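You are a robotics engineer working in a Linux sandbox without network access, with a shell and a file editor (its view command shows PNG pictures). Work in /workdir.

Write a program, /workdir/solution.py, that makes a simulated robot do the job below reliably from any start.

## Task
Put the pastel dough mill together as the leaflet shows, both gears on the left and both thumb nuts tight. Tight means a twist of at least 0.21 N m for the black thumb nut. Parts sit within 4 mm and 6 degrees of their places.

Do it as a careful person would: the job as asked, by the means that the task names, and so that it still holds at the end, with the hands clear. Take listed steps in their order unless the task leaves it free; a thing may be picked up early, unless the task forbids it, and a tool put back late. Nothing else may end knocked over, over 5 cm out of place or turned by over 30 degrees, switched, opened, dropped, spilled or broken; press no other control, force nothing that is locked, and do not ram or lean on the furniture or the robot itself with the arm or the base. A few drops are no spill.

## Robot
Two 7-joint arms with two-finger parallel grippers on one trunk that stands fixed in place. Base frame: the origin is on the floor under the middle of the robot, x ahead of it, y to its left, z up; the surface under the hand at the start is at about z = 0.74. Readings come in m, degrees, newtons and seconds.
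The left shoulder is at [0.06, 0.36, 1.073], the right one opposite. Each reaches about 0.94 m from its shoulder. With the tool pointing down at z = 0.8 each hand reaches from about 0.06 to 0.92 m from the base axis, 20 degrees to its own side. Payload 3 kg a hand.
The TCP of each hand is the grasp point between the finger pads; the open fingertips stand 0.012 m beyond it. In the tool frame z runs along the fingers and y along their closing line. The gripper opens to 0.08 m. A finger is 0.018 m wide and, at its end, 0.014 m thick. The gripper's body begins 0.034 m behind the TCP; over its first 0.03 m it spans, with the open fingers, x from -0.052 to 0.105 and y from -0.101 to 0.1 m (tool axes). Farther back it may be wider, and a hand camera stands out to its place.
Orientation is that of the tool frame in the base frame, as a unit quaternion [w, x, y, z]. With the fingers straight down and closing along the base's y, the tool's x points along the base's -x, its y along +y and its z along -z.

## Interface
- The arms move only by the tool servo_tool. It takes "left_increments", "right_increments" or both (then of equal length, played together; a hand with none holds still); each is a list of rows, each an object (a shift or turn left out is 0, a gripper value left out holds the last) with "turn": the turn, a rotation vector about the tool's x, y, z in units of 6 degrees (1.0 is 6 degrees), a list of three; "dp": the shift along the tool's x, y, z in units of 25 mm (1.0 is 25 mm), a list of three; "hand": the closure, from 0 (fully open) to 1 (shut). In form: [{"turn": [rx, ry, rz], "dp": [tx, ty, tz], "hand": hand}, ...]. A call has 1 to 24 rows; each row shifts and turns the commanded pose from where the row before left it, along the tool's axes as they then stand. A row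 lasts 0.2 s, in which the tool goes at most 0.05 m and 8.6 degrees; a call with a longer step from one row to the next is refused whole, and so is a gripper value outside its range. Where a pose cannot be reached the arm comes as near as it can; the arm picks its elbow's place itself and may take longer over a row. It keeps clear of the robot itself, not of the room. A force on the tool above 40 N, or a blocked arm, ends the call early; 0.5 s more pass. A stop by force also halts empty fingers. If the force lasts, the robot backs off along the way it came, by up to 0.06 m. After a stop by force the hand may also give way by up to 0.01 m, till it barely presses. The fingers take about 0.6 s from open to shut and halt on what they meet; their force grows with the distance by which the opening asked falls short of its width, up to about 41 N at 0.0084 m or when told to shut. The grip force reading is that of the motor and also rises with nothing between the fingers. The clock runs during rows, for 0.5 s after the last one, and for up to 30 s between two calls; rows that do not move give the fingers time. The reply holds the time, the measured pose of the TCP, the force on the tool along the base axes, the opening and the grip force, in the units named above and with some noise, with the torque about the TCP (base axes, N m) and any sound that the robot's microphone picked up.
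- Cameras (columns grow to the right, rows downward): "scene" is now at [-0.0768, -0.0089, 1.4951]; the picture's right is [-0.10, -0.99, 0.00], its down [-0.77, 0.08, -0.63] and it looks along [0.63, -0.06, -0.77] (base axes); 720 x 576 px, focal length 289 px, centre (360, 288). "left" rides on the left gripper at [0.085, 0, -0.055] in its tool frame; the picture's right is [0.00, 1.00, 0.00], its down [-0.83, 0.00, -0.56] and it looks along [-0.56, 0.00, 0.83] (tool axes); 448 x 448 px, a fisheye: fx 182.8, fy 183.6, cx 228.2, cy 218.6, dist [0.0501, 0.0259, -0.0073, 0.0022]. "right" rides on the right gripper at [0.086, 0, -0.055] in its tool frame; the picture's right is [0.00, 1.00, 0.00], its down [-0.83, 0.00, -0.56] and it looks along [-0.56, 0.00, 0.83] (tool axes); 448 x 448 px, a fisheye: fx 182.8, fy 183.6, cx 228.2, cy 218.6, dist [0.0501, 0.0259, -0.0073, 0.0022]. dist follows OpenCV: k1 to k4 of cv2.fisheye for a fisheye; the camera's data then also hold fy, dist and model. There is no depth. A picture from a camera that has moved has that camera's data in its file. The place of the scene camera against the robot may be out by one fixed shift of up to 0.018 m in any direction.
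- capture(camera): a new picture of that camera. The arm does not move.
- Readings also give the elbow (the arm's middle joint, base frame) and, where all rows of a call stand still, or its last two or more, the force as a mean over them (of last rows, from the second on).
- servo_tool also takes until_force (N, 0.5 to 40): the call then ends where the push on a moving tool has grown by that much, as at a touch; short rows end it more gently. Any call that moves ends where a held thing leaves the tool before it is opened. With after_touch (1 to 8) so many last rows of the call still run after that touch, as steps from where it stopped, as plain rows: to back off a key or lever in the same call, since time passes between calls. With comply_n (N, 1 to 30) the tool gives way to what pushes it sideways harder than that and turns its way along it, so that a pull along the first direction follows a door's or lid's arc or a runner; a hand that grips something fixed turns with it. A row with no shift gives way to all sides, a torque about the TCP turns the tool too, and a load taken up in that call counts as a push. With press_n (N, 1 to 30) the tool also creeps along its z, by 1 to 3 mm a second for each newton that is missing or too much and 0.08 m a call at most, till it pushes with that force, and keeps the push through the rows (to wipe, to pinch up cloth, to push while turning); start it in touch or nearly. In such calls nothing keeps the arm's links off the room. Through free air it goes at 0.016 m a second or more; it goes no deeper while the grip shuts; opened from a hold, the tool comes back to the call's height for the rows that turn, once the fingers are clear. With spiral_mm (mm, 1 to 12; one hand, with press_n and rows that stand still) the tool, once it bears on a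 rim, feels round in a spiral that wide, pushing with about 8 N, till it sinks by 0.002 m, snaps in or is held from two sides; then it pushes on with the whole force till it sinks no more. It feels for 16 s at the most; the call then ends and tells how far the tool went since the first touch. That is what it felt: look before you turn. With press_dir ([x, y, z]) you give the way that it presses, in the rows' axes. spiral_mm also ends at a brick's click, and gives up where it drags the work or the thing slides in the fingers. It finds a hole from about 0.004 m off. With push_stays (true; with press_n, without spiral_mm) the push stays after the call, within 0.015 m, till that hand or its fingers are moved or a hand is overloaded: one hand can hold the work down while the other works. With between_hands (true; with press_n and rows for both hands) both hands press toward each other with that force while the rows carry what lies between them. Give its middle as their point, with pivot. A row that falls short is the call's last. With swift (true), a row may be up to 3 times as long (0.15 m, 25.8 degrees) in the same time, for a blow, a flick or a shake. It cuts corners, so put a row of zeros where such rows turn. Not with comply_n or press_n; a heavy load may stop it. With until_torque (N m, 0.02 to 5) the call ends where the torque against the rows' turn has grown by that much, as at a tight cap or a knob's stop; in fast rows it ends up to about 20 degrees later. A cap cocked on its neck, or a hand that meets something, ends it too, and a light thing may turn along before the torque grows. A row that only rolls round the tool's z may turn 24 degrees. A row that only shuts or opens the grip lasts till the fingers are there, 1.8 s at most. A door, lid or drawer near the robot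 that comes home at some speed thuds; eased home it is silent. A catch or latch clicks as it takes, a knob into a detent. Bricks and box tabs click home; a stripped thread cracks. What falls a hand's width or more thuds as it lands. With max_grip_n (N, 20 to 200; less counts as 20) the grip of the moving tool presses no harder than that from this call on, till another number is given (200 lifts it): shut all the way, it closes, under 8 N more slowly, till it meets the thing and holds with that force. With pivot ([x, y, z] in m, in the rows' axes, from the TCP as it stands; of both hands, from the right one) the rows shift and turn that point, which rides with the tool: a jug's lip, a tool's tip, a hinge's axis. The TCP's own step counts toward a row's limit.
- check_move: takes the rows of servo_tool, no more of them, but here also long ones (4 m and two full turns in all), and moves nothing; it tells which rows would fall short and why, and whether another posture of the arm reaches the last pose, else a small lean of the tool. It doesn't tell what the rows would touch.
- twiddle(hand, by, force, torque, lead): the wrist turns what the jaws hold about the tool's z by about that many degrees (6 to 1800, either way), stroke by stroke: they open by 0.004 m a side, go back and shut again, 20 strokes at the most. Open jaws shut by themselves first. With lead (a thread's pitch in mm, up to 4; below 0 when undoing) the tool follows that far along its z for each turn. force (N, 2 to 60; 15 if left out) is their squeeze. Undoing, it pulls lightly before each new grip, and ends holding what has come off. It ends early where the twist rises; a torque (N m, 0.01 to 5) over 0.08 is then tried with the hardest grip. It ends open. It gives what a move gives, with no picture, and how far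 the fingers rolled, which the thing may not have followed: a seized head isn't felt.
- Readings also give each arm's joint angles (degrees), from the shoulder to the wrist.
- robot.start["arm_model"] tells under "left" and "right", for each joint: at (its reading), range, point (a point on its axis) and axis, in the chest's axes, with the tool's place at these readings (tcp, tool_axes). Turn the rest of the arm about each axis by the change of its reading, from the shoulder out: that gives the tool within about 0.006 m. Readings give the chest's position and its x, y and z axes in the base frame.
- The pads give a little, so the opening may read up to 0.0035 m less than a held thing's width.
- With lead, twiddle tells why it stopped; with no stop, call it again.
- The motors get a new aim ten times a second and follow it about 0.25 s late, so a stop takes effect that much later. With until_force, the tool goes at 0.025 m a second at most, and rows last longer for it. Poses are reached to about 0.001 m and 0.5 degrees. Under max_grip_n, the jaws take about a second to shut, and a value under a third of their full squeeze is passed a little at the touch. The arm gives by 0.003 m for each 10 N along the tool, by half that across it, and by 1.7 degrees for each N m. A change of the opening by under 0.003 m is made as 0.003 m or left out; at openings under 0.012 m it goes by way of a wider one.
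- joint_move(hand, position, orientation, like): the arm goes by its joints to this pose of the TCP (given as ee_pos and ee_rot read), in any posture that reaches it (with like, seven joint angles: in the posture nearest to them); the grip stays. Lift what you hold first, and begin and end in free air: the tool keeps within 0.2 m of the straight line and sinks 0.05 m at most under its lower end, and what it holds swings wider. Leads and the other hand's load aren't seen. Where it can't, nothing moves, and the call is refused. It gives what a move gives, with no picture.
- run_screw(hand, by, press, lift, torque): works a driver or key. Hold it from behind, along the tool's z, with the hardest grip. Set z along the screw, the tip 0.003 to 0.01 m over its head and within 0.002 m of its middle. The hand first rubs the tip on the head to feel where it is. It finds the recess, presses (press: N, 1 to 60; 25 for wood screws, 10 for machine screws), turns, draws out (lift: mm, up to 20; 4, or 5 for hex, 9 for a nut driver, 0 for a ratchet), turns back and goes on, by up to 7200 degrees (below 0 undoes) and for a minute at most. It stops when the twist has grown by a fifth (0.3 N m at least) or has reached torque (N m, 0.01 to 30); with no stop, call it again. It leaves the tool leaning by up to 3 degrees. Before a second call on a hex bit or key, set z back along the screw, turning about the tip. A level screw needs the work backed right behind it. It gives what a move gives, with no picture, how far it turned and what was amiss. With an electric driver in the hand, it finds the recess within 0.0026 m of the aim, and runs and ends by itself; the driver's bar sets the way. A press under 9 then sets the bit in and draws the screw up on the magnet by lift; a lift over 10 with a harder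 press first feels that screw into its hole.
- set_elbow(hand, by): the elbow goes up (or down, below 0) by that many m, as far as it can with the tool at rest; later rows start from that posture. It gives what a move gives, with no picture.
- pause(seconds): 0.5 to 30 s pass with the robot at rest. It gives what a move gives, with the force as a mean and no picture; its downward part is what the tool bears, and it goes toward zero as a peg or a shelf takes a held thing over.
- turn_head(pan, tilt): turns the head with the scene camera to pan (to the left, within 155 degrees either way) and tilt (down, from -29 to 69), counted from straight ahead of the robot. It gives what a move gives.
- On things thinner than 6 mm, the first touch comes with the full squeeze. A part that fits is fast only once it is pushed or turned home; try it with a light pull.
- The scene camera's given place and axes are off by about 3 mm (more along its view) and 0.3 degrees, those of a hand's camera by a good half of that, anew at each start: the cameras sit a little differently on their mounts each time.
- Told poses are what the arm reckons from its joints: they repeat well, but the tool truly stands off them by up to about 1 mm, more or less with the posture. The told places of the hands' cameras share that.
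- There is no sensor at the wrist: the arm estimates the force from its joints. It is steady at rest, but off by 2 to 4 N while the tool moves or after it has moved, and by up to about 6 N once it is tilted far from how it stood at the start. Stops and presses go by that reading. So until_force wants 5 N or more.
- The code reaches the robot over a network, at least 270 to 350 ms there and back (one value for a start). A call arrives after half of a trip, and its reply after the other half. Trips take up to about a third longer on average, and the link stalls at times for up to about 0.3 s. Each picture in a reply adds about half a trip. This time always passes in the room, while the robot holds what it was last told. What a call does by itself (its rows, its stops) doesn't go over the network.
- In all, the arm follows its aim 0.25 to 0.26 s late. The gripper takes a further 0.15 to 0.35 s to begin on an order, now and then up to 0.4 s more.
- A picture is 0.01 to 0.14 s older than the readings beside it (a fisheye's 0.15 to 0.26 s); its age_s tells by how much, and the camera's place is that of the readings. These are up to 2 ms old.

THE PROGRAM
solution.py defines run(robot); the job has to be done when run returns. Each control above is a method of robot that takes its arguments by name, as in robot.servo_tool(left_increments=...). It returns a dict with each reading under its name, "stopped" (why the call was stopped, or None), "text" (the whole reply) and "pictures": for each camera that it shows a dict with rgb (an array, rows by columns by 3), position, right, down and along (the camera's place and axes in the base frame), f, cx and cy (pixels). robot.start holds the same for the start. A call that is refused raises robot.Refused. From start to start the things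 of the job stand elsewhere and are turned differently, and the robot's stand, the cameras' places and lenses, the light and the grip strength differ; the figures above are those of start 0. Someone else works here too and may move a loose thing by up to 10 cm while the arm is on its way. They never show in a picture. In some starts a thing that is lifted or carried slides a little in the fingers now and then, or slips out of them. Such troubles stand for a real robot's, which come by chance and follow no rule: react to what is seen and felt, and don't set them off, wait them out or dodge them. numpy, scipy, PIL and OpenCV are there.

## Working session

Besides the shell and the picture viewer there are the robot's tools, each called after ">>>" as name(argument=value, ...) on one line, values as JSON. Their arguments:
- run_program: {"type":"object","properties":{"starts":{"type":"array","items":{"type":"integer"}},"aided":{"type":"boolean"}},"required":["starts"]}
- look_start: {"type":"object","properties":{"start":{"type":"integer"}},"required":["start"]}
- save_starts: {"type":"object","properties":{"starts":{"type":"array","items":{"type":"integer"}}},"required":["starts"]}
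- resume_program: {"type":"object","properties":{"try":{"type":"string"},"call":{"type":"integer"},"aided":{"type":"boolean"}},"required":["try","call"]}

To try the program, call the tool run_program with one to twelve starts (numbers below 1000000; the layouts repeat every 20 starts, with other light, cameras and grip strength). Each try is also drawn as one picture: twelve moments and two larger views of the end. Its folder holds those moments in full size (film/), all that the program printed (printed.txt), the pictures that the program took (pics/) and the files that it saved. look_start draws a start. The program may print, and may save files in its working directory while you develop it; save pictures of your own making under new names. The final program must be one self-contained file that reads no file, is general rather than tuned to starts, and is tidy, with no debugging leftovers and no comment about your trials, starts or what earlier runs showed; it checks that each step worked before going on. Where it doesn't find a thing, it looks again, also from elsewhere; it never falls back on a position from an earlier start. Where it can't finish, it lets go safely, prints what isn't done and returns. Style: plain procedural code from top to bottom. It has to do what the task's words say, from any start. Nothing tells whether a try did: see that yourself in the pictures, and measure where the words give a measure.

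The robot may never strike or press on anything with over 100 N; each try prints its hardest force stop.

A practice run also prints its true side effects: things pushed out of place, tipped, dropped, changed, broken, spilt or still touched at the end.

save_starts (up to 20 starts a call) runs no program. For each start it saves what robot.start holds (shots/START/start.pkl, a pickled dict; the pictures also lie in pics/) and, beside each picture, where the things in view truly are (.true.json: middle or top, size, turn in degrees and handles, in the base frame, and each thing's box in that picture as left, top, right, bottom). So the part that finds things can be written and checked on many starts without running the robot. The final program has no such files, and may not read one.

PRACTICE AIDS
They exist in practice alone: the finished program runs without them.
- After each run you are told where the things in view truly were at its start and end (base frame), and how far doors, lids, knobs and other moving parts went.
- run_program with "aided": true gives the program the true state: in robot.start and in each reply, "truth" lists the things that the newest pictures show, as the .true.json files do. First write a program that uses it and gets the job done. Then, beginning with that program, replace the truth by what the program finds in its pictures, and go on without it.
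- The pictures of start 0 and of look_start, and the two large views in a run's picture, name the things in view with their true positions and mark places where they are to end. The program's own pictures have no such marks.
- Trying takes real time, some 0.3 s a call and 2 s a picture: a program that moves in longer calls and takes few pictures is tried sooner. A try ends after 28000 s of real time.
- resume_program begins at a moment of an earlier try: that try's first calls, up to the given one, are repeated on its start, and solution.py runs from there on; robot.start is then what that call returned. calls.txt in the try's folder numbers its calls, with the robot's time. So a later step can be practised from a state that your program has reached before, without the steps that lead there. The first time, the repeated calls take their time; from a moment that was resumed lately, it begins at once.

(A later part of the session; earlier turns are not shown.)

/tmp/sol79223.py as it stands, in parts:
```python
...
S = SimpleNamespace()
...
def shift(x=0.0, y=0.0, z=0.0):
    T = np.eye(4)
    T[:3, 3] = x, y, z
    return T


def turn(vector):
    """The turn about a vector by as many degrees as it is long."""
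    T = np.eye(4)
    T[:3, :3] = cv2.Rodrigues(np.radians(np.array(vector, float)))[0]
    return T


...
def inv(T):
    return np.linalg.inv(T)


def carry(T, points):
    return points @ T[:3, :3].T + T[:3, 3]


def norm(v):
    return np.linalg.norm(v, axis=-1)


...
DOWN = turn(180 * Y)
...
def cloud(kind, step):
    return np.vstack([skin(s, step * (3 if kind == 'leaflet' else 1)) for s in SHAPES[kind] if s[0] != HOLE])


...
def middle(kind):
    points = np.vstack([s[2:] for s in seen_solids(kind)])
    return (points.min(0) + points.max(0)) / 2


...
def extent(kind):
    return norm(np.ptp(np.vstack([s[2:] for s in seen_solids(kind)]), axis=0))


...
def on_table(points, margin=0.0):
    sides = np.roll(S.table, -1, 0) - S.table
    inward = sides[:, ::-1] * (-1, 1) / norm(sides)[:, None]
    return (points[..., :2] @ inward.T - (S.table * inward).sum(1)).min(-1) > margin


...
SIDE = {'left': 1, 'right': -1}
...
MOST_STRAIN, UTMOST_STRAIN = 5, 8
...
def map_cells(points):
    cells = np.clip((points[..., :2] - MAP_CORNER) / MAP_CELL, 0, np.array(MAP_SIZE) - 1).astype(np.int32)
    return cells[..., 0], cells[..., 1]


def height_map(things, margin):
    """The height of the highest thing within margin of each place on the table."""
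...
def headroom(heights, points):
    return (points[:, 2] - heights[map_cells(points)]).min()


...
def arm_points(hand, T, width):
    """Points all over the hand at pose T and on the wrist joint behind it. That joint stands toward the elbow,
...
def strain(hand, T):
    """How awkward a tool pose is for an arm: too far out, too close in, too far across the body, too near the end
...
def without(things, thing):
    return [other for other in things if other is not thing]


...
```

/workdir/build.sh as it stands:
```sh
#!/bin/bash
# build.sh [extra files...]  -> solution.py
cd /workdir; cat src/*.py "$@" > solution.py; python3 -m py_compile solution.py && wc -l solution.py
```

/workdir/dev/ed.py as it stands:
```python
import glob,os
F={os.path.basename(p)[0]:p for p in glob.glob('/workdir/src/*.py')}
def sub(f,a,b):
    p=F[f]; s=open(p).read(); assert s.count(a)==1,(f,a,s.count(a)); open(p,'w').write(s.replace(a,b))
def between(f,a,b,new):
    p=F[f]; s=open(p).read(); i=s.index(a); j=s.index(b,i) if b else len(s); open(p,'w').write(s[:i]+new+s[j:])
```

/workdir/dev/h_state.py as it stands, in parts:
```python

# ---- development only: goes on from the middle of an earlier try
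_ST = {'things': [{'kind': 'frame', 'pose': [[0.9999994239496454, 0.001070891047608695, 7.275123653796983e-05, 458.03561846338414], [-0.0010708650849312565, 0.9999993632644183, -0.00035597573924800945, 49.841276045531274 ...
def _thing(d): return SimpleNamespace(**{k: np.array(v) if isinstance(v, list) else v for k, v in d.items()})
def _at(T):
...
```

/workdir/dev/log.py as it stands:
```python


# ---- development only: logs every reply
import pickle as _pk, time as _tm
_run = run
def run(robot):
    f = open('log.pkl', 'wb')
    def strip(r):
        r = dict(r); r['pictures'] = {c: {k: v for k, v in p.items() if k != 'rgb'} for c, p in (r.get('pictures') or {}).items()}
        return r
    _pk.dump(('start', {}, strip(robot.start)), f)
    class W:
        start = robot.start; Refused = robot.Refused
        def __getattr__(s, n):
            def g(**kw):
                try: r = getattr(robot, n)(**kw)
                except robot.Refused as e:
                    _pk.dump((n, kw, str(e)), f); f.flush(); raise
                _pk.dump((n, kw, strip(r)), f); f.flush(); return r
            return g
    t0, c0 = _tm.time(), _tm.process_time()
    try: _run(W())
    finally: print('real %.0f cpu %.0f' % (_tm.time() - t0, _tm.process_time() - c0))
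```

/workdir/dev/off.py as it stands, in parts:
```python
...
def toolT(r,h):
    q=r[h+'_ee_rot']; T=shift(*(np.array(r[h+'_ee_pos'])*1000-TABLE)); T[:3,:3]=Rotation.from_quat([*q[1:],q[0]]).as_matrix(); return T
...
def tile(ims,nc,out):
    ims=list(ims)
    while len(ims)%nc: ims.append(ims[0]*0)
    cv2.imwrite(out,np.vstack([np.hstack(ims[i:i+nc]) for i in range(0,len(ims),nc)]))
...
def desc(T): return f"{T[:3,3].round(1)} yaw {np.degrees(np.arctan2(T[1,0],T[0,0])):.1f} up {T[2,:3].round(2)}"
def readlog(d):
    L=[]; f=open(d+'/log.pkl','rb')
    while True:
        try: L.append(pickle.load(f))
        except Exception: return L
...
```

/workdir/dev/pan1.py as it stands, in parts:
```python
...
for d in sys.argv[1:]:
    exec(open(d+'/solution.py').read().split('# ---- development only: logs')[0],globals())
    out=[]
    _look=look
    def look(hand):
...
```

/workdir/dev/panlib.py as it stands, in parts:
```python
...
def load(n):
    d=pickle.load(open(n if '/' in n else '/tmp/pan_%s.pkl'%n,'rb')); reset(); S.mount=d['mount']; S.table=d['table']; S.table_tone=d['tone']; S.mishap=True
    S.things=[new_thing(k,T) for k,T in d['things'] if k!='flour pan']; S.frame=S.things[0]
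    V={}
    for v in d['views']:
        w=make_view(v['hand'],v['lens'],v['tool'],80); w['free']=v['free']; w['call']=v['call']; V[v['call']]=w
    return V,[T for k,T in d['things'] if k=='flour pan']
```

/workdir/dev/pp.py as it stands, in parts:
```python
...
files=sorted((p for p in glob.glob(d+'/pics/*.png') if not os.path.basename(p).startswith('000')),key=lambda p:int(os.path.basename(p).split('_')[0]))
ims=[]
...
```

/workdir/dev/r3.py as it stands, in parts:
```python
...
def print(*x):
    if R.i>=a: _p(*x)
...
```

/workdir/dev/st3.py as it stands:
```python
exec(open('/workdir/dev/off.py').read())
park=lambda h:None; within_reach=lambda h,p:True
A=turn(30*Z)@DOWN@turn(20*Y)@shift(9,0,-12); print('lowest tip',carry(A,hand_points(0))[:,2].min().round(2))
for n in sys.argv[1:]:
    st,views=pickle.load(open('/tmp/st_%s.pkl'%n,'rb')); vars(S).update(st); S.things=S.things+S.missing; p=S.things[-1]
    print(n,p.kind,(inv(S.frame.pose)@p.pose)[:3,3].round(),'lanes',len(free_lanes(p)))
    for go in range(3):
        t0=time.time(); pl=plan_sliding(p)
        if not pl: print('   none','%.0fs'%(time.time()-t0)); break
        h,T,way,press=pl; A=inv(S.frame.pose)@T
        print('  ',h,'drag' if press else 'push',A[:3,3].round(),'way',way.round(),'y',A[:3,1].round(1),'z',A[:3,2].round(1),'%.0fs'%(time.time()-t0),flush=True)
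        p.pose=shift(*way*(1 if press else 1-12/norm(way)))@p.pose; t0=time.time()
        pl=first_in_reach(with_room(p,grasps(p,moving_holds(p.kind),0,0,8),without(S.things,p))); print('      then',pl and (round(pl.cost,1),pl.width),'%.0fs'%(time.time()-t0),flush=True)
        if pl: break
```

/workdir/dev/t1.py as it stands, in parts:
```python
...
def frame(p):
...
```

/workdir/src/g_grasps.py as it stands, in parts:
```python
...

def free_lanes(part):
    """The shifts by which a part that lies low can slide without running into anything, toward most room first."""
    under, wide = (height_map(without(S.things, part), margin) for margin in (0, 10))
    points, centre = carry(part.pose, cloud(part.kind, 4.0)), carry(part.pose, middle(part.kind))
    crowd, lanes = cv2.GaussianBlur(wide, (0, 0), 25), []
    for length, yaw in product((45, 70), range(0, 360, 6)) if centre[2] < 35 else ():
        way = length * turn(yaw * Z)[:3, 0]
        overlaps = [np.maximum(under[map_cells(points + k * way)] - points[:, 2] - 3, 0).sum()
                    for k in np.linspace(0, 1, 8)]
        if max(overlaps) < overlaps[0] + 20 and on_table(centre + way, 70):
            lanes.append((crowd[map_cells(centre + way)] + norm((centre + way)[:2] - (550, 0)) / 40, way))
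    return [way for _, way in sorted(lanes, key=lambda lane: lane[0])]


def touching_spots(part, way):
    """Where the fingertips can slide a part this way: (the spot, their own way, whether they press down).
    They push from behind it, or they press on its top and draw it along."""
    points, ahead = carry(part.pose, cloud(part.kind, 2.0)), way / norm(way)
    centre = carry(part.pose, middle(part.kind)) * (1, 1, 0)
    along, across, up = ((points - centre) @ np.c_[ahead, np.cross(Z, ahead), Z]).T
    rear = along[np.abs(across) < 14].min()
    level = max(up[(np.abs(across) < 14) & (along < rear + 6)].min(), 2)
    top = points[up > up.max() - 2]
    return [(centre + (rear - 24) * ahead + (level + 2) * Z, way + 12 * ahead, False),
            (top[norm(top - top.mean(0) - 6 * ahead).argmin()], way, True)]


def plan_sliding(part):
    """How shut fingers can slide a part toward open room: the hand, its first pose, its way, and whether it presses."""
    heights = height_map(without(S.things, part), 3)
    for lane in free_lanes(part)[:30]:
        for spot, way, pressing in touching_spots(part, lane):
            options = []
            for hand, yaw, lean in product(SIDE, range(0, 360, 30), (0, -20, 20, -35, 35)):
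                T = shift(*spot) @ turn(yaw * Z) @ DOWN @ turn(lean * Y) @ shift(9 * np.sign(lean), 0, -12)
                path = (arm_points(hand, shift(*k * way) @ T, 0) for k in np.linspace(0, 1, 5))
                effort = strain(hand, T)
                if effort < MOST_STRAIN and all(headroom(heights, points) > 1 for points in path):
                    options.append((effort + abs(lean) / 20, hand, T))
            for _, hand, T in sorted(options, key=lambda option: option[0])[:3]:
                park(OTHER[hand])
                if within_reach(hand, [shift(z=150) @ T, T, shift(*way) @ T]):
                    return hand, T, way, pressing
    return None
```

```bash
cd /workdir; cat > /tmp/q.py <<'E'
exec(open('/workdir/dev/off.py').read())
for n in sys.argv[1:]:
    st,views=pickle.load(open('/tmp/st_%s.pkl'%n,'rb')); vars(S).update(st); S.things=S.things+S.missing; p=S.things[-1]
    H=height_map(without(S.things,p),3); L=free_lanes(p); print(n,[tuple(l[:2].round().astype(int).tolist()) for l in L[:30:4]])
    pts=carry(p.pose,cloud(p.kind,2.0)); top=pts[pts[:,2]>pts[:,2].max()-2]
    for lane in L[:30:10]:
      for off in (6,14,30):
        a=lane/norm(lane); spot=top[norm(top-top.mean(0)-off*a).argmin()]; res=[]
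        for hand,yaw,lean in product(SIDE,range(0,360,15),(0,-10,10,-20,20,-30,30,-40,40)):
            T=shift(*spot)@turn(yaw*Z)@DOWN@turn(lean*Y)@shift(9*np.sign(lean),0,-12); e=strain(hand,T)
            if e<8:
                best=None
                for k in np.linspace(0,1,3):
                    B=shift(*k*lane)@T; q=arm_points(hand,B,0); r=q[:,2]-H[map_cells(q)]; i=r.argmin()
                    if best is None or r[i]<best[0]: best=(r[i].round(1),hand,yaw,lean,float(k),carry(inv(B),q[i]).round(),round(e,1))
                res.append(best)
        res.sort(key=lambda r:-r[0]); print('  ',lane[:2].round(),off,(spot-top.mean(0))[:2].round(),'n ok',sum(r[0]>1 for r in res),*(res[0] if res else []))
E
( timeout 400 python3 /tmp/q.py a33 37 > /tmp/o1.txt 2>&1 & timeout 400 python3 /tmp/q.py a39 > /tmp/o2.txt 2>&1 & wait ); cat /tmp/o1.txt /tmp/o2.txt
```

```text
a33 [(-15, -68), (7, -70), (22, -67), (-18, -41), (-5, -45), (-36, -26), (35, -61), (-52, -47)]
   [-15. -68.] 6 [-2. -6.] n ok 0 -10.1 right 180 -10 0.0 [ 22. -84. -34.] 2.7
   [-15. -68.] 14 [ -3. -14.] n ok 2 21.2 right 270 20 0.0 [ -9. -14.  12.] 5.5
   [-15. -68.] 30 [ -1. -22.] n ok 6 21.2 right 270 10 0.0 [ -9. -14.  12.] 6.4
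   [ 28. -64.] 6 [ 3. -5.] n ok 0 -4.8 right 90 -40 0.0 [  49.  132. -176.] 0.0
   [ 28. -64.] 14 [  6. -12.] n ok 3 10.9 right 270 20 0.5 [ 84.  12. -50.] 5.6
   [ 28. -64.] 30 [  1. -19.] n ok 7 21.2 right 285 40 0.0 [ -9. -14.  12.] 1.3
   [-36. -26.] 6 [-6. -4.] n ok 0 -25.4 left 165 20 0.0 [  22. -101.  -34.] 0.0
   [-36. -26.] 14 [-11.  -8.] n ok 3 5.5 right 180 -10 0.0 [  22. -102.  -34.] 2.1
   [-36. -26.] 30 [-19.  -9.] n ok 5 21.2 right 180 -10 0.0 [  22. -102.  -34.] 1.6
37 [(-70, 7), (-70, -7), (-61, 35), (-57, -41), (-45, 0), (-44, -9), (-41, -18), (-33, 30)]
   [-70.   7.] 6 [-6.  1.] n ok 5 18.7 right 45 -40 1.0 [103. -12. -50.] 5.1
   [-70.   7.] 14 [-8.  2.] n ok 5 18.6 right 45 -40 1.0 [103. -12. -50.] 4.9
   [-70.   7.] 30 [-8.  2.] n ok 5 18.6 right 45 -40 1.0 [103. -12. -50.] 4.9
   [-57.  41.] 6 [-5.  3.] n ok 3 18.9 right 60 -40 1.0 [103. -12. -50.] 8.0
   [-57.  41.] 14 [-8.  2.] n ok 3 18.6 right 60 -40 1.0 [103. -12. -50.] 7.6
   [-57.  41.] 30 [-8.  2.] n ok 3 18.6 right 60 -40 1.0 [103. -12. -50.] 7.6
   [-44.  -9.] 6 [-6.  1.] n ok 7 31.6 right 15 -30 0.0 [  9. -14.  12.] 7.3
   [-44.  -9.] 14 [-8.  2.] n ok 7 31.5 right 15 -30 0.0 [  9. -14.  12.] 7.1
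   [-44.  -9.] 30 [-8.  2.] n ok 7 31.5 right 15 -30 0.0 [  9. -14.  12.] 7.1
a39 [(-35, -61), (57, -41), (52, -47), (67, -22), (68, -15), (15, -68), (30, -33), (14, -43)]
   [-35. -61.] 6 [-2. -5.] n ok 0 -50.7 right 120 -40 0.0 [-9.  7. 12.] 0.0
   [-35. -61.] 14 [-6. -9.] n ok 0 -25.0 right 90 0 0.0 [-46.  16. -34.] 0.0
   [-35. -61.] 30 [-6. -9.] n ok 0 -25.0 right 90 0 0.0 [-46.  16. -34.] 0.0
   [-52. -47.] 6 [-5. -4.] n ok 0 -52.2 right 135 -40 0.0 [-9.  3. 12.] 0.0
   [-52. -47.] 14 [-8. -7.] n ok 0 -44.7 left 135 10 0.0 [-52. -16. -63.] 0.2
   [-52. -47.] 30 [-8. -7.] n ok 0 -44.7 left 135 10 0.0 [-52. -16. -63.] 0.2
   [ 15. -68.] 6 [ 0. -6.] n ok 0 -42.6 left 150 10 0.0 [-32. -56. -70.] 0.0
   [ 15. -68.] 14 [  2. -10.] n ok 0 -23.2 right 90 0 0.0 [-46.  16. -34.] 0.0
   [ 15. -68.] 30 [  2. -10.] n ok 0 -23.2 right 90 0 0.0 [-46.  16. -34.] 0.0
```

```bash
cd /workdir; cat > /tmp/e.py <<'E'
exec(open('/workdir/dev/ed.py').read())
sub('g','''    They push from behind it, or they press on its top and draw it along."""''','''    They push from behind it; a small part also follows when they press on its top."""''')
sub('g','''    return [(centre + (rear - 24) * ahead + (level + 2) * Z, way + 12 * ahead, False),
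            (top[norm(top - top.mean(0) - 6 * ahead).argmin()], way, True)]
''','''    tops = [(top[norm(top - top.mean(0) - lead * ahead).argmin()], way, True) for lead in (6, 30)]
    return tops * (extent(part.kind) < 100) + [(centre + (rear - 24) * ahead + (level + 2) * Z, way + 12 * ahead, False)]
''')
sub('g',"if effort < MOST_STRAIN and all(headroom(heights, points) > 1 for points in path):","if effort < UTMOST_STRAIN and all(headroom(heights, points) > 1 for points in path):")
sub('g',"product(SIDE, range(0, 360, 30), (0, -20, 20, -35, 35))","product(SIDE, range(0, 360, 15), (0, -20, 20, -35, 35))")
sub('g',"return tops * (extent(part.kind) < 100) + [(centre + (rear - 24) * ahead + (level + 2) * Z, way + 12 * ahead, False)]","behind = centre + (rear - 24) * ahead + (level + 2) * Z, way + 12 * ahead, False\n    return tops + [behind] if extent(part.kind) < 100 else [behind]")
E
python3 /tmp/e.py; ( timeout 500 python3 dev/st3.py a28 a33 25 a39 > /tmp/o1.txt 2>&1 & timeout 500 python3 dev/st3.py p20 p36 29 37 > /tmp/o2.txt 2>&1 & wait ); cat /tmp/o1.txt /tmp/o2.txt; for n in 28 33; do grep -n -i -m3 -E "^ *[0-9]+" runs/053_start$n/calls.txt | cut -c1-120; done; ls runs | grep -E "^05[0-2]"
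```

```text
lowest tip 0.0
a28 bottom bearing [  69. -184.   22.] lanes 56
   right drag [  75. -185.   34.] way [ 67. -22.   0.] y [-0.  1.  0.] z [ 0.  0. -1.] 0s
      then (np.float64(20.2), 21) 5s
a33 top bearing [161.  78.  11.] lanes 62
   right drag [150.  63.  34.] way [-15. -68.   0.] y [-0.3  1.   0. ] z [ 0.  0. -1.] 0s
      then (np.float64(14.4), np.float64(43.0)) 13s
25 top bearing [ 88. -28.  11.] lanes 66
   left drag [ 97. -20.  34.] way [ 52. -47.   0.] y [-0.3 -1.  -0. ] z [ 0.  0. -1.] 0s
      then (np.float64(8.4), 14) 1s
a39 thumb nut [  31. -139.   25.] lanes 58
   none 8s
lowest tip 0.0
p20 top plate [-84. -24.  21.] lanes 64
   none 3s
p36 top plate [-97. -24.  11.] lanes 33
   right push [-71.  92.  28.] way [-17. -80.   0.] y [-0.  1. -0.] z [ 0.6  0.  -0.8] 1s
      then (np.float64(7.1), 58) 6s
29 top bearing [169. 113.  11.] lanes 75
   left drag [169.  96.  33.] way [-35. -61.   0.] y [-0.  1.  0.] z [ 0.  0. -1.] 0s
      then (np.float64(6.5), 14) 12s
37 thumb nut [ 309. -136.   10.] lanes 120
   right drag [ 297. -151.   47.] way [-70.   7.   0.] y [-0.5  0.9  0. ] z [ 0.5  0.3 -0.8] 0s
      then (np.float64(4.8), 31) 4s
1:1 4.2 s servo_tool
2:2 6.2 s servo_tool
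3:3 6.5 s capture
1:1 3.6 s servo_tool
2:2 6.7 s servo_tool
3:3 7.1 s capture
050_start20
051_start36
052_start36
```

```bash
cd /workdir; cat > /tmp/e.py <<'E'
exec(open('/workdir/dev/ed.py').read())
sub('g',"free_lanes(part)[:30]:","free_lanes(part):")
E
python3 /tmp/e.py; timeout 200 python3 dev/st3.py p20 a39; cp -r src old/src_056
awk '$2>=745 && $2<=765' runs/053_start28/calls.txt | tail -8; echo; awk '$2>=1265 && $2<=1282' runs/053_start33/calls.txt | tail -8; head -3 runs/052_start36/calls.txt; cat runs/052_start36/printed.txt; tail -3 runs/050_start20/printed.txt
```

```text
lowest tip 0.0
p20 top plate [-84. -24.  21.] lanes 64
   left push [ -47. -138.   42.] way [-25.  78.   0.] y [-0. -1.  0.] z [ 0.6 -0.  -0.8] 4s
      then (np.float64(6.3), 58) 8s
a39 thumb nut [  31. -139.   25.] lanes 58
   none 16s
238 748.2 s servo_tool
239 752.1 s servo_tool
240 752.4 s capture
241 757.3 s servo_tool
242 757.6 s capture
243 762.5 s servo_tool
244 762.8 s capture

501 1268.7 s servo_tool
502 1269.1 s capture
503 1274.0 s servo_tool
504 1274.3 s capture
505 1279.2 s servo_tool
506 1279.5 s capture
1 4.2 s servo_tool
2 6.7 s servo_tool
3 6.9 s capture
At 1030 s, no top plate could be got hold of as it lay.
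   top p -91,-89,1 up-0.0,-0.0,1.0 move w58/58 ln8
   top p 202,-90,0 up0.0,0.0,1.0 fit
top plate True
real 194 cpu 47
   top p -18,270,0 up0.0,-0.0,1.0 fit
top plate True
real 398 cpu 105
```

```bash
cd /workdir; for d in 050_start20 052_start36; do grep -n pause runs/$d/calls.txt | head -3; python3 - <<E
s=open('runs/$d/solution.py').read(); i=s.index('\n\n# ---- development only: goes on'); j=s.index('\n\n# ---- development only: logs') if '# ---- development only: logs' in s else len(s)
open('dev/h_state_$d.py','w').write(s[i:j] if j>i else s[i:]); print(len(s[i:j]))
E
done; awk '$2>=300 && $2<=312' runs/053_start28/calls.txt; awk '$2>=1066 && $2<=1076' runs/053_start33/calls.txt
```

```text
522:522 1166.0 s pause
11705
418:418 956.1 s pause
11586
125 304.2 s servo_tool
126 306.0 s servo_tool
127 309.1 s servo_tool
128 309.4 s capture
454 1070.1 s servo_tool
455 1075.9 s servo_tool
```

```bash
cd /workdir; ( timeout 550 python3 dev/mkresume.py runs/053_start28 125 1 && cp dev/h_state.py dev/h_state_28.py ); ./build.sh dev/h_state_28.py dev/log.py
```

```text
seated 2 missing ['bottom bearing'] held None
1736 solution.py
```

>>> resume_program(try="runs/053_start28", call=125, aided=true)

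```text
start 28: the program ran to its end; ended at 1116 s after 310 calls; force stops 0; side effects: none; picture: runs/056_start28/film.png
truly, at the start (base frame, m): flour pan middle [0.736, 0.403, 0.751], turned -37.0 degrees; bottom bearing middle [0.616, 0.481, 0.751], turned 93.0 degrees; bottom bearing middle [0.738, -0.03, 0.751], turned 34.0 degrees; hand wheel roller middle [0.712, -0.195, 0.78], turned -83.0 degrees; spacer block middle [0.411, 0.235, 0.761], turned 51.0 degrees; spacer block middle [0.59, 0.225, 0.761], turned -147.0 degrees; plain roller middle [0.629, -0.182, 0.78], turned -83.0 degrees; top bearing middle [0.66, 0.228, 0.761], turned -53.0 degrees; top bearing middle [0.427, 0.334, 0.761], turned -80.0 degrees; top plate middle [0.439, 0.024, 0.758], turned -80.0 degrees; black thumb nut middle [0.511, -0.149, 0.752], turned 81.0 degrees; black thumb nut middle [0.458, -0.239, 0.752], turned 72.0 degrees; roller rest middle [0.67, -0.184, 0.761], turned -83.0 degrees; wooden rest middle [0.439, 0.024, 0.747], turned -80.0 degrees
truly, at the end (base frame, m): flour pan middle [0.608, 0.051, 0.759], turned -90.0 degrees; bottom bearing middle [0.608, 0.125, 0.791], turned -91.0 degrees; bottom bearing middle [0.796, -0.113, 0.751], turned 43.0 degrees; hand wheel roller middle [0.62, -0.434, 0.769], turned -90.0 degrees; spacer block middle [0.411, 0.235, 0.761], turned 51.0 degrees; spacer block middle [0.62, 0.301, 0.761], turned 180.0 degrees; plain roller middle [0.777, -0.4, 0.76], turned -90.0 degrees; top bearing middle [0.62, 0.381, 0.761], turned 0.0 degrees; top bearing middle [0.427, 0.334, 0.761], turned -80.0 degrees; top plate middle [0.58, 0.541, 0.744], turned -60.0 degrees; black thumb nut middle [0.44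, -0.12, 0.752], turned -20.0 degrees; black thumb nut middle [0.458, -0.239, 0.752], turned 72.0 degrees
   hand  104,-228,39 up-0.0,0.0,1.0 move w40/40 ln0
At 429 s, no bottom bearing could be got hold of as it lay.
   botto 133,-199,22 up0.0,-0.0,-1.0 move w21/27 ln12
At 474 s, the hand touched something on its way to the bottom bearing.
   botto 133,-199,22 up0.0,-0.0,-1.0 move w21/27 ln4
At 504 s, the hand has no room at the bottom bearing.
   plain 74,-230,40 up-0.0,0.0,1.0 move w40/40 ln0
   top b 51,177,1 up-0.0,0.0,1.0 move w21/21 ln0
   space -18,175,1 up-0.0,-0.0,1.0 move w21/21 ln0
   thumb -99,-197,-2 up-0.0,-0.0,1.0 move w31/31 ln2
   top p -168,-26,15 up-0.0,-0.0,1.0 move w58/58 ln8
   top p -68,250,0 up0.0,-0.0,1.0 move w58/58 ln0
   botto 137,-200,22 up0.0,-0.0,-1.0 move w36/36 ln28
At 773 s, the hand has no room at the bottom bearing.
   botto 133,-199,22 up0.0,-0.0,-1.0 move w21/21 ln4
At 790 s, the hand touched something on its way to the bottom bearing.
   botto 133,-199,22 up-0.0,0.0,-1.0 move w21/31 ln12
At 827 s, the hand touched something on its way to the bottom bearing.
   botto 133,-199,22 up0.0,-0.0,-1.0 move w21/39 ln20
At 873 s, the hand touched something on its way to the bottom bearing.
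At 928 s, no bottom bearing could be got hold of as it lay.
   botto 190,-163,22 up-0.0,0.0,-1.0 move w36/36 ln28
At 962 s, the hand touched something on its way to the bottom bearing.
   botto 190,-163,22 up0.0,-0.0,-1.0 move w36/36 ln28
At 996 s, the hand touched something on its way to the bottom bearing.
   botto 190,-163,22 up0.0,-0.0,-1.0 move w21/21 ln4
At 1031 s, the hand touched something on its way to the bottom bearing.
   botto 190,-163,22 up0.0,-0.0,-1.0 move w36/36 ln4
At 1062 s, the hand touched something on its way to the bottom bearing.
   botto 190,-163,22 up0.0,-0.0,-1.0 move w36/42 ln20
At 1106 s, the fingers did not get the bottom bearing as planned.
bottom bearing False
real 793 cpu 202
```

```bash
cd /workdir; cat > /tmp/q.py <<'E'
exec(open('/workdir/dev/off.py').read())
L=readlog(sys.argv[1]); rd={}
for i,(n,kw,r) in enumerate(L):
    if isinstance(r,str): continue
    rd.update(r); t=rd['clock']
    if n=='servo_tool' and any(float(a)<=t<=float(b) for a,b in zip(sys.argv[2::2],sys.argv[3::2])):
        h='left' if 'left_increments' in kw else 'right'; T=toolT(rd,h)
        print(i,'%.0f'%t,h[0],len(kw[h+'_increments']),T[:3,3].round(),'z',T[:3,2].round(2),'w%.0f'%(rd[h+'_width']*1e3),np.round(rd[h+'_wrist_force']),np.round(rd[h+'_joint angles']).astype(int),(r['stopped'] or '')[:70])
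E
python3 /tmp/q.py runs/056_start28 460 476 950 964 1020 1032 1096 1107
```

```text
42 462 r 18 [ 741. -150.  102.] z [-0.19  0.09 -0.98] w8 [ 1. -1. -1.] [  7  51  11  74  -1  64 -50] 
44 465 r 1 [ 741. -150.  102.] z [-0.19  0.09 -0.98] w43 [ 1. -1. -1.] [  7  51  11  74  -1  64 -50] 
45 469 r 16 [ 741. -151.  101.] z [-0.19  0.08 -0.98] w43 [ 2. -1.  0.] [  -3   54   26   74  -15   65 -132] 
47 472 r 6 [ 741. -151.   72.] z [-0.19  0.09 -0.98] w43 [0. 0. 2.] [  -3   57   26   74  -16   63 -132] 
48 474 r 8 [ 741. -151.   49.] z [-0.18  0.1  -0.98] w43 [ 2. -1.  0.] [  -3   59   26   74  -16   61 -132] stopped in row 7 (right hand): the force on the tool changed by as muc
236 951 r 11 [ 794. -118.  105.] z [ 0.35  0.32 -0.88] w8 [-0. -0.  0.] [   4   49   16   91    5   17 -125] 
238 953 r 1 [ 794. -118.  105.] z [ 0.35  0.32 -0.88] w56 [-0. -0.  0.] [   4   49   16   91    5   17 -125] 
239 957 r 16 [ 793. -117.  102.] z [ 0.35  0.32 -0.88] w56 [ 0. -1.  1.] [ 19  48   0  90  33  19 -52] 
241 960 r 7 [ 792. -117.   71.] z [ 0.35  0.32 -0.88] w56 [ 2. -0.  2.] [ 18  51   2  88  33  18 -53] 
242 962 r 8 [ 792. -118.   54.] z [ 0.35  0.31 -0.88] w56 [ 2. -1.  2.] [ 17  54   2  87  34  17 -53] stopped in row 5 (right hand): the force on the tool changed by as muc
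268 1022 r 1 [ 797. -113.  101.] z [ 0.05 -0.05 -1.  ] w41 [ 1. -0.  3.] [ 33  60 -22  62  18  59 -30] 
269 1026 r 16 [ 796. -113.   99.] z [ 0.05 -0.05 -1.  ] w41 [ 0. -1.  1.] [ 40  64 -36  62  32  61  56] 
271 1029 r 7 [ 797. -114.   65.] z [ 0.05 -0.05 -1.  ] w41 [1. 0. 3.] [ 39  67 -34  61  32  59  55] 
272 1031 r 8 [ 798. -114.   55.] z [ 0.05 -0.05 -1.  ] w41 [ 1. -0.  2.] [ 38  68 -34  60  32  59  55] stopped in row 5 (right hand): the force on the tool changed by as muc
302 1099 r 7 [ 794. -116.   72.] z [ 0.13  0.31 -0.94] w62 [1. 1. 3.] [ 22  55  -7  77  34  40 -72] 
303 1101 r 8 [ 795. -117.   34.] z [ 0.14  0.31 -0.94] w62 [ 2. -1.  1.] [ 22  59  -8  75  35  37 -74] 
304 1102 r 3 [ 794. -117.   25.] z [ 0.14  0.31 -0.94] w62 [ 2. -1.  2.] [ 22  60  -7  74  36  37 -74] 
305 1104 r 2 [ 794. -116.   22.] z [ 0.14  0.31 -0.94] w62 [ 1. -2.  2.] [ 22  60  -7  74  36  37 -74] 
306 1106 r 1 [ 794. -116.   23.] z [ 0.14  0.32 -0.94] w40 [ 1. -1.  3.] [ 22  61  -7  74  36  37 -74] 
```

```bash
cd /workdir; cat dev/pp.py; ls runs/056_start28/pics | wc -l; python3 - <<'E'
exec(open('/workdir/dev/off.py').read())
d='runs/056_start28'; L=readlog(d); files=sorted(glob.glob(d+'/pics/*.png'),key=lambda p:int(os.path.basename(p).split('_')[0]))
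idx=[i for i,(n,kw,r) in enumerate(L) if i and not isinstance(r,str) and r.get('pictures')]
P=dict(zip(idx[::-1],files[::-1])); ims=[]
for i in (43,46,237,270):
    im=cv2.imread(P[i])[::-1,::-1]; ims.append(cv2.resize(np.clip(255*(im/220.)**0.8,0,255).astype(np.uint8),(560,560)))
    print(i,P[i],[(t['name'],np.round(t['centre'],3).tolist(),t.get('yaw'),t.get('tilt')) for t in L[i][2]['truth'] if t['name'] in('roller rest','bottom bearing','plain roller')])
tile(ims,2,'viz/a.png')
E
```

```text
"""pictures of a run by call number: dev/pp.py dir out calls..."""
import sys,glob,os,cv2,numpy as np
d=sys.argv[1]
caps=[(int(l.split()[0]),l.split()[1]) for l in open(d+'/calls.txt') if 'capture' in l]
files=sorted((p for p in glob.glob(d+'/pics/*.png') if not os.path.basename(p).startswith('000')),key=lambda p:int(os.path.basename(p).split('_')[0]))
ims=[]
for (n,t),p in zip(caps,files):
    if str(n) in sys.argv[3:]:
        im=cv2.imread(p)[::-1,::-1][30:400,40:410]; im=cv2.resize(im,(440,440),interpolation=cv2.INTER_CUBIC); cv2.putText(im,'%d %s'%(n,t),(2,14),0,0.5,(0,255,255),1); ims.append(im)
while len(ims)%4: ims.append(ims[0]*0)
cv2.imwrite(sys.argv[2],np.vstack([np.hstack(ims[i:i+4]) for i in range(0,len(ims),4)]))
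154
43 runs/056_start28/pics/205_right.png [('bottom bearing', [0.608, 0.125, 0.791], -91.0, 0), ('bottom bearing', [0.74, -0.149, 0.751], 40.0, 180), ('plain roller', [0.682, -0.174, 0.78], -105.0, 0), ('roller rest', [0.72, -0.19, 0.761], -105.0, 0)]
46 runs/056_start28/pics/208_right.png [('bottom bearing', [0.608, 0.125, 0.791], -91.0, 0), ('bottom bearing', [0.74, -0.149, 0.751], 40.0, 180), ('plain roller', [0.682, -0.174, 0.78], -105.0, 0), ('roller rest', [0.72, -0.19, 0.761], -105.0, 0)]
237 runs/056_start28/pics/412_right.png []
270 runs/056_start28/pics/446_right.png []
```

View /workdir/viz/a.png

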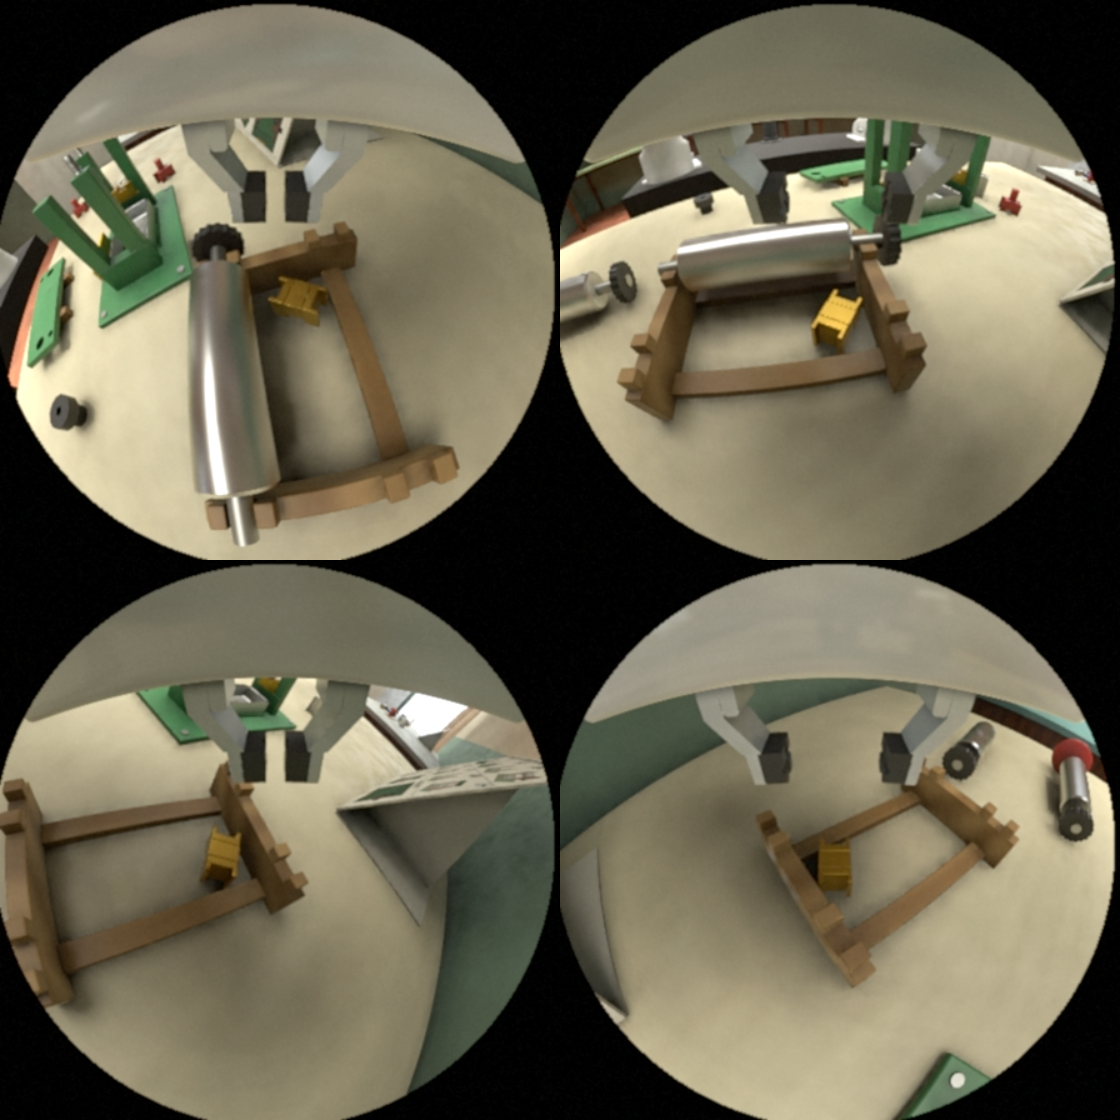

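```bash
cd /workdir; cat > /tmp/e.py <<'E'
exec(open('/workdir/dev/ed.py').read())
between('g','def free_lanes(part):','def touching_spots','''def free_lanes(part):
    """The shifts by which a part that lies low can slide without running into anything, toward most room first."""
    under, close, wide = (height_map(without(S.things, part), margin) for margin in (0, 3, 10))
    points, centre = carry(part.pose, cloud(part.kind, 4.0)), carry(part.pose, middle(part.kind))
    points = points[points[:, 2] - close[map_cells(points)] > -3]
    crowd = cv2.GaussianBlur(wide, (0, 0), 25)
    lanes = [length * turn(yaw * Z)[:3, 0] for length, yaw in product((45, 70), range(0, 360, 6))]
    lanes = [way for way in lanes if centre[2] < 35 and len(points) and on_table(centre + way, 70)
             and all(headroom(under, points + k * way) > -3 for k in np.linspace(0, 1, 8))]
    return sorted(lanes, key=lambda way: crowd[map_cells(centre + way)] + norm((centre + way)[:2] - (550, 0)) / 40)


''')
E
python3 /tmp/e.py; ( timeout 500 python3 dev/st3.py a28 a33 25 a39 a37 > /tmp/o1.txt 2>&1 & timeout 500 python3 dev/st3.py p20 p36 29 37 > /tmp/o2.txt 2>&1 & wait ); cat /tmp/o1.txt /tmp/o2.txt; ./build.sh dev/h_state_28.py dev/log.py
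```

```text
lowest tip 0.0
a28 bottom bearing [  69. -184.   22.] lanes 10
   right drag [  67. -189.   34.] way [-14. -43.   0.] y [-0.  1.  0.] z [ 0.  0. -1.] 0s
      then (np.float64(22.7), 36) 5s
a33 top bearing [161.  78.  11.] lanes 36
   right drag [150.  63.  34.] way [-15. -68.   0.] y [-0.3  1.   0. ] z [ 0.  0. -1.] 0s
      then (np.float64(14.4), np.float64(43.0)) 13s
25 top bearing [ 88. -28.  11.] lanes 64
   left drag [ 97. -20.  34.] way [ 52. -47.   0.] y [-0.3 -1.  -0. ] z [ 0.  0. -1.] 0s
      then (np.float64(8.4), 14) 1s
a39 thumb nut [  31. -139.   25.] lanes 9
   none 2s
a37 bottom bearing [-41.   4.  12.] lanes 2
   left drag [-38.  -3.  50.] way [ -0. -45.   0.] y [-0.  1.  0.] z [ 0.6  0.  -0.8] 0s
      then None 1s
   left drag [-38. -35.  50.] way [ 0. 45.  0.] y [-0.  1.  0.] z [ 0.6  0.  -0.8] 0s
      then None 1s
   left drag [-38.  -3.  50.] way [ -0. -45.   0.] y [-0.  1.  0.] z [ 0.6  0.  -0.8] 0s
      then None 1s
lowest tip 0.0
p20 top plate [-84. -24.  21.] lanes 59
   left push [ -47. -138.   42.] way [-25.  78.   0.] y [-0. -1.  0.] z [ 0.6 -0.  -0.8] 4s
      then (np.float64(6.3), 58) 8s
p36 top plate [-97. -24.  11.] lanes 6
   none 1s
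29 top bearing [169. 113.  11.] lanes 75
   left drag [169.  96.  33.] way [-35. -61.   0.] y [-0.  1.  0.] z [ 0.  0. -1.] 0s
      then (np.float64(6.5), 14) 12s
37 thumb nut [ 309. -136.   10.] lanes 120
   right drag [ 297. -151.   47.] way [-70.   7.   0.] y [-0.5  0.9  0. ] z [ 0.5  0.3 -0.8] 0s
      then (np.float64(4.8), 31) 4s
1734 solution.py
```

```bash
cd /workdir; cat > /tmp/q.py <<'E'
exec(open('/workdir/dev/off.py').read())
st,views=pickle.load(open('/tmp/st_p36.pkl','rb')); vars(S).update(st); S.things=S.things+S.missing; p=S.things[-1]
print(desc(p.pose),[ (t.kind,desc(inv(S.frame.pose)@t.pose)) for t in S.things if t.kind=='plate rest'])
print([l[:2].round().tolist() for l in free_lanes(p)])
under,close=(height_map(without(S.things,p),m) for m in (0,3)); P=carry(p.pose,cloud(p.kind,4.0)); Q=P[P[:,2]-close[map_cells(P)]>-3]
print(len(P),len(Q),headroom(under,P).round(1),headroom(under,Q).round(1))
for yaw in list(range(72,120,6))+list(range(240,294,6)):
    w=turn(yaw*Z)[:3,0]; print(yaw,[round(float(headroom(under,Q+k*w)),1) for k in range(10,71,10)],[round(float(headroom(under,P+k*w)),1) for k in range(10,71,10)])
E
timeout 100 python3 /tmp/q.py
```

```text
[361.2  26.2  11.3] yaw -94.7 up [-0.05 -0.17  0.98] [('plate rest', '[-150.6  -14.2    0.4] yaw -109.2 up [0. 0. 1.]')]
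[[-35.0, -61.0], [-28.0, -64.0], [-22.0, -67.0], [-23.0, -39.0], [-18.0, -41.0], [-14.0, -43.0]]
1626 1599 -14.5 -1.0
72 [-16.1, -18.1, -19.9, -20.3, -20.9, -20.7, -21.3] [-16.1, -18.1, -19.9, -20.3, -20.9, -20.7, -21.3]
78 [-15.5, -16.9, -18.3, -19.5, -20.9, -21.3, -21.9] [-15.5, -16.9, -18.3, -19.5, -20.9, -21.3, -21.9]
84 [-14.9, -15.7, -16.3, -17.1, -17.5, -18.3, -18.9] [-14.9, -15.7, -16.3, -17.1, -17.5, -18.3, -18.9]
90 [-1.6, -2.4, -2.8, -3.6, -4.0, -4.5, -5.3] [-11.0, -11.0, -2.8, -3.6, -4.0, -4.5, -5.3]
96 [-1.8, -2.6, -3.5, -4.3, -5.2, -5.4, -6.3] [-6.9, -2.6, -3.5, -4.3, -5.2, -5.4, -6.3]
102 [-1.8, -2.8, -3.9, -5.0, -6.0, -6.7, -7.6] [-1.8, -2.8, -3.9, -5.0, -6.0, -6.7, -7.6]
108 [-2.2, -3.3, -4.4, -5.6, -6.7, -7.4, -8.5] [-2.2, -3.3, -4.4, -5.6, -6.7, -7.4, -8.5]
114 [-2.2, -3.6, -4.8, -6.1, -7.6, -8.6, -9.5] [-2.2, -3.6, -4.8, -6.1, -7.6, -8.6, -9.5]
240 [-1.2, -1.5, -2.0, -2.3, -2.3, -2.6, -2.8] [-1.2, -1.5, -2.0, -2.3, -2.3, -2.6, -2.8]
246 [-1.0, -1.1, -1.5, -1.4, -1.7, -1.5, -1.7] [-1.0, -1.1, -1.5, -1.4, -1.7, -1.5, -1.7]
252 [-0.8, -0.8, -0.7, -0.7, -0.5, -0.4, -0.2] [-0.8, -0.8, -0.7, -0.7, -0.5, -0.4, -0.2]
258 [-9.8, -0.6, -0.2, -0.1, 0.3, 0.5, 0.9] [-9.8, -0.6, -0.2, -0.1, 0.3, 0.5, 0.9]
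264 [-13.7, -13.1, -9.0, 1.0, 1.4, 1.6, 1.9] [-13.9, -13.1, -9.0, 1.0, 1.4, 1.6, 1.9]
270 [-13.7, -13.7, -13.5, -13.7, -13.7, -13.5, -13.7] [-14.5, -14.3, -14.5, -14.5, -14.3, -14.5, -14.5]
276 [-14.9, -15.5, -16.3, -16.3, -15.9, -15.5, -14.9] [-15.1, -15.5, -16.3, -16.3, -15.9, -15.5, -14.9]
282 [-15.7, -17.1, -16.9, -16.5, -15.5, -14.9, -13.6] [-15.7, -17.1, -16.9, -16.5, -15.5, -14.9, -13.6]
288 [-16.3, -17.5, -17.1, -15.9, -14.8, -13.7, -12.5] [-16.3, -17.5, -17.1, -15.9, -14.8, -13.7, -12.5]
```

```bash
cd /workdir; cat > /tmp/e.py <<'E'
exec(open('/workdir/dev/ed.py').read())
between('g','def free_lanes(part):','def touching_spots','''def sunk(heights, points):
    return points[..., 2] < heights[map_cells(points)] - 3


def free_lanes(part):
    """The shifts by which a part that lies low can slide without running into anything, toward most room first."""
    under, close, wide = (height_map(without(S.things, part), margin) for margin in (0, 3, 10))
    points, centre = carry(part.pose, cloud(part.kind, 4.0)), carry(part.pose, middle(part.kind))
    points, crowd = points[~sunk(close, points)], cv2.GaussianBlur(wide, (0, 0), 25)
    lanes = [length * turn(yaw * Z)[:3, 0] for length, yaw in product((45, 70), range(0, 360, 6))]
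    lanes = [way for way in lanes if centre[2] < 35 and on_table(centre + way, 70)
             and all(sunk(under, points + k * way).sum() < len(points) / 100 for k in np.linspace(0, 1, 8))]
    return sorted(lanes, key=lambda way: crowd[map_cells(centre + way)] + norm((centre + way)[:2] - (550, 0)) / 40)


''')
E
python3 /tmp/e.py; ( timeout 500 python3 dev/st3.py a28 a33 25 a39 > /tmp/o1.txt 2>&1 & timeout 500 python3 dev/st3.py p20 p36 29 37 > /tmp/o2.txt 2>&1 & wait ); cat /tmp/o1.txt /tmp/o2.txt; ./build.sh dev/h_state_28.py dev/log.py
```

```text
lowest tip 0.0
a28 bottom bearing [  69. -184.   22.] lanes 12
   right drag [  67. -189.   34.] way [-14. -43.   0.] y [-0.  1.  0.] z [ 0.  0. -1.] 0s
      then (np.float64(22.7), 36) 5s
a33 top bearing [161.  78.  11.] lanes 44
   right drag [150.  63.  34.] way [-15. -68.   0.] y [-0.3  1.   0. ] z [ 0.  0. -1.] 0s
      then (np.float64(14.4), np.float64(43.0)) 14s
25 top bearing [ 88. -28.  11.] lanes 66
   left drag [ 97. -20.  34.] way [ 52. -47.   0.] y [-0.3 -1.  -0. ] z [ 0.  0. -1.] 0s
      then (np.float64(8.4), 14) 1s
a39 thumb nut [  31. -139.   25.] lanes 9
   none 3s
lowest tip 0.0
p20 top plate [-84. -24.  21.] lanes 68
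   left push [ -47. -138.   42.] way [-25.  78.   0.] y [-0. -1.  0.] z [ 0.6 -0.  -0.8] 4s
      then (np.float64(6.3), 58) 8s
p36 top plate [-97. -24.  11.] lanes 15
   right push [-71.  92.  28.] way [-17. -80.   0.] y [-0.  1. -0.] z [ 0.6  0.  -0.8] 1s
      then (np.float64(7.1), 58) 2s
29 top bearing [169. 113.  11.] lanes 79
   left drag [169.  96.  33.] way [-35. -61.   0.] y [-0.  1.  0.] z [ 0.  0. -1.] 0s
      then (np.float64(6.5), 14) 14s
37 thumb nut [ 309. -136.   10.] lanes 120
   right drag [ 297. -151.   47.] way [-70.   7.   0.] y [-0.5  0.9  0. ] z [ 0.5  0.3 -0.8] 0s
      then (np.float64(4.8), 31) 5s
1737 solution.py
```

>>> resume_program(try="runs/053_start28", call=125, aided=true)

```text
start 28: the program ran to its end; ended at 1309 s after 376 calls; force stops 0; side effects: none; picture: runs/057_start28/film.png
truly, at the start (base frame, m): flour pan middle [0.736, 0.403, 0.751], turned -37.0 degrees; bottom bearing middle [0.616, 0.481, 0.751], turned 93.0 degrees; bottom bearing middle [0.738, -0.03, 0.751], turned 34.0 degrees; hand wheel roller middle [0.712, -0.195, 0.78], turned -83.0 degrees; spacer block middle [0.411, 0.235, 0.761], turned 51.0 degrees; spacer block middle [0.59, 0.225, 0.761], turned -147.0 degrees; plain roller middle [0.629, -0.182, 0.78], turned -83.0 degrees; top bearing middle [0.66, 0.228, 0.761], turned -53.0 degrees; top bearing middle [0.427, 0.334, 0.761], turned -80.0 degrees; top plate middle [0.439, 0.024, 0.758], turned -80.0 degrees; black thumb nut middle [0.511, -0.149, 0.752], turned 81.0 degrees; black thumb nut middle [0.458, -0.239, 0.752], turned 72.0 degrees; roller rest middle [0.67, -0.184, 0.761], turned -83.0 degrees; wooden rest middle [0.439, 0.024, 0.747], turned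 -80.0 degrees
truly, at the end (base frame, m): flour pan middle [0.608, 0.051, 0.759], turned -90.0 degrees; bottom bearing middle [0.608, 0.125, 0.791], turned -91.0 degrees; bottom bearing middle [0.608, -0.025, 0.791], turned 90.0 degrees; hand wheel roller middle [0.66, -0.435, 0.769], turned -90.0 degrees; spacer block middle [0.411, 0.235, 0.761], turned 51.0 degrees; spacer block middle [0.62, 0.301, 0.761], turned 180.0 degrees; plain roller middle [0.561, -0.3, 0.76], turned -90.0 degrees; top bearing middle [0.621, 0.381, 0.761], turned 1.0 degrees; top bearing middle [0.427, 0.334, 0.761], turned -80.0 degrees; top plate middle [0.819, -0.382, 0.744], turned -150.0 degrees; black thumb nut middle [0.501, -0.4, 0.752], turned 123.0 degrees; black thumb nut middle [0.46, -0.12, 0.752], turned 160.0 degrees
   hand  104,-228,39 up-0.0,0.0,1.0 move w40/40 ln0
At 377 s, the hand wheel roller slipped out of the fingers.
   top b 51,177,1 up-0.0,0.0,1.0 move w21/21 ln0
   space -18,175,1 up-0.0,-0.0,1.0 move w21/21 ln0
   top p -169,-26,14 up-0.0,-0.0,1.0 move w58/58 ln8
At 565 s, not everything lies where it was seen.
   thumb -95,-199,-0 up0.0,-0.0,1.0 move w31/31 ln0
   hand  66,-280,52 up0.1,0.0,1.0 move w40/40 ln2
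At 764 s, no bottom bearing could be got hold of as it lay.
   botto 72,-228,22 up0.0,-0.0,-1.0 move w36/42 ln12
At 808 s, the fingers did not get the bottom bearing as planned.
   botto 72,-228,22 up0.0,-0.0,-1.0 move w36/42 ln12
At 851 s, the fingers did not get the bottom bearing as planned.
   plain 22,-239,39 up-0.0,0.0,1.0 move w40/40 ln0
   plain -47,-316,20 up-0.0,0.0,1.0 move w40/40 ln8
   top p -168,-25,14 up-0.0,-0.0,1.0 move w58/58 ln8
   plain -67,-256,20 up-0.0,0.0,1.0 move w40/40 ln0
   botto 74,-226,22 up-0.0,0.0,-1.0 move w36/46 ln4
   thumb -151,-289,-0 up-0.0,-0.0,1.0 move w31/31 ln2
   thumb -147,-170,-0 up-0.0,-0.0,1.0 move w31/31 ln0
   thumb -127,-270,-0 up-0.0,-0.0,1.0 move w31/31 ln0
   botto -86,-209,22 up-0.0,-0.0,-1.0 move w21/21 ln28
   botto -172,-220,18 up1.0,-0.0,0.0 move w21/21 ln50
   botto -126,-610,-0 up-0.0,0.0,1.0 fit
bottom bearing True
real 1451 cpu 707
```

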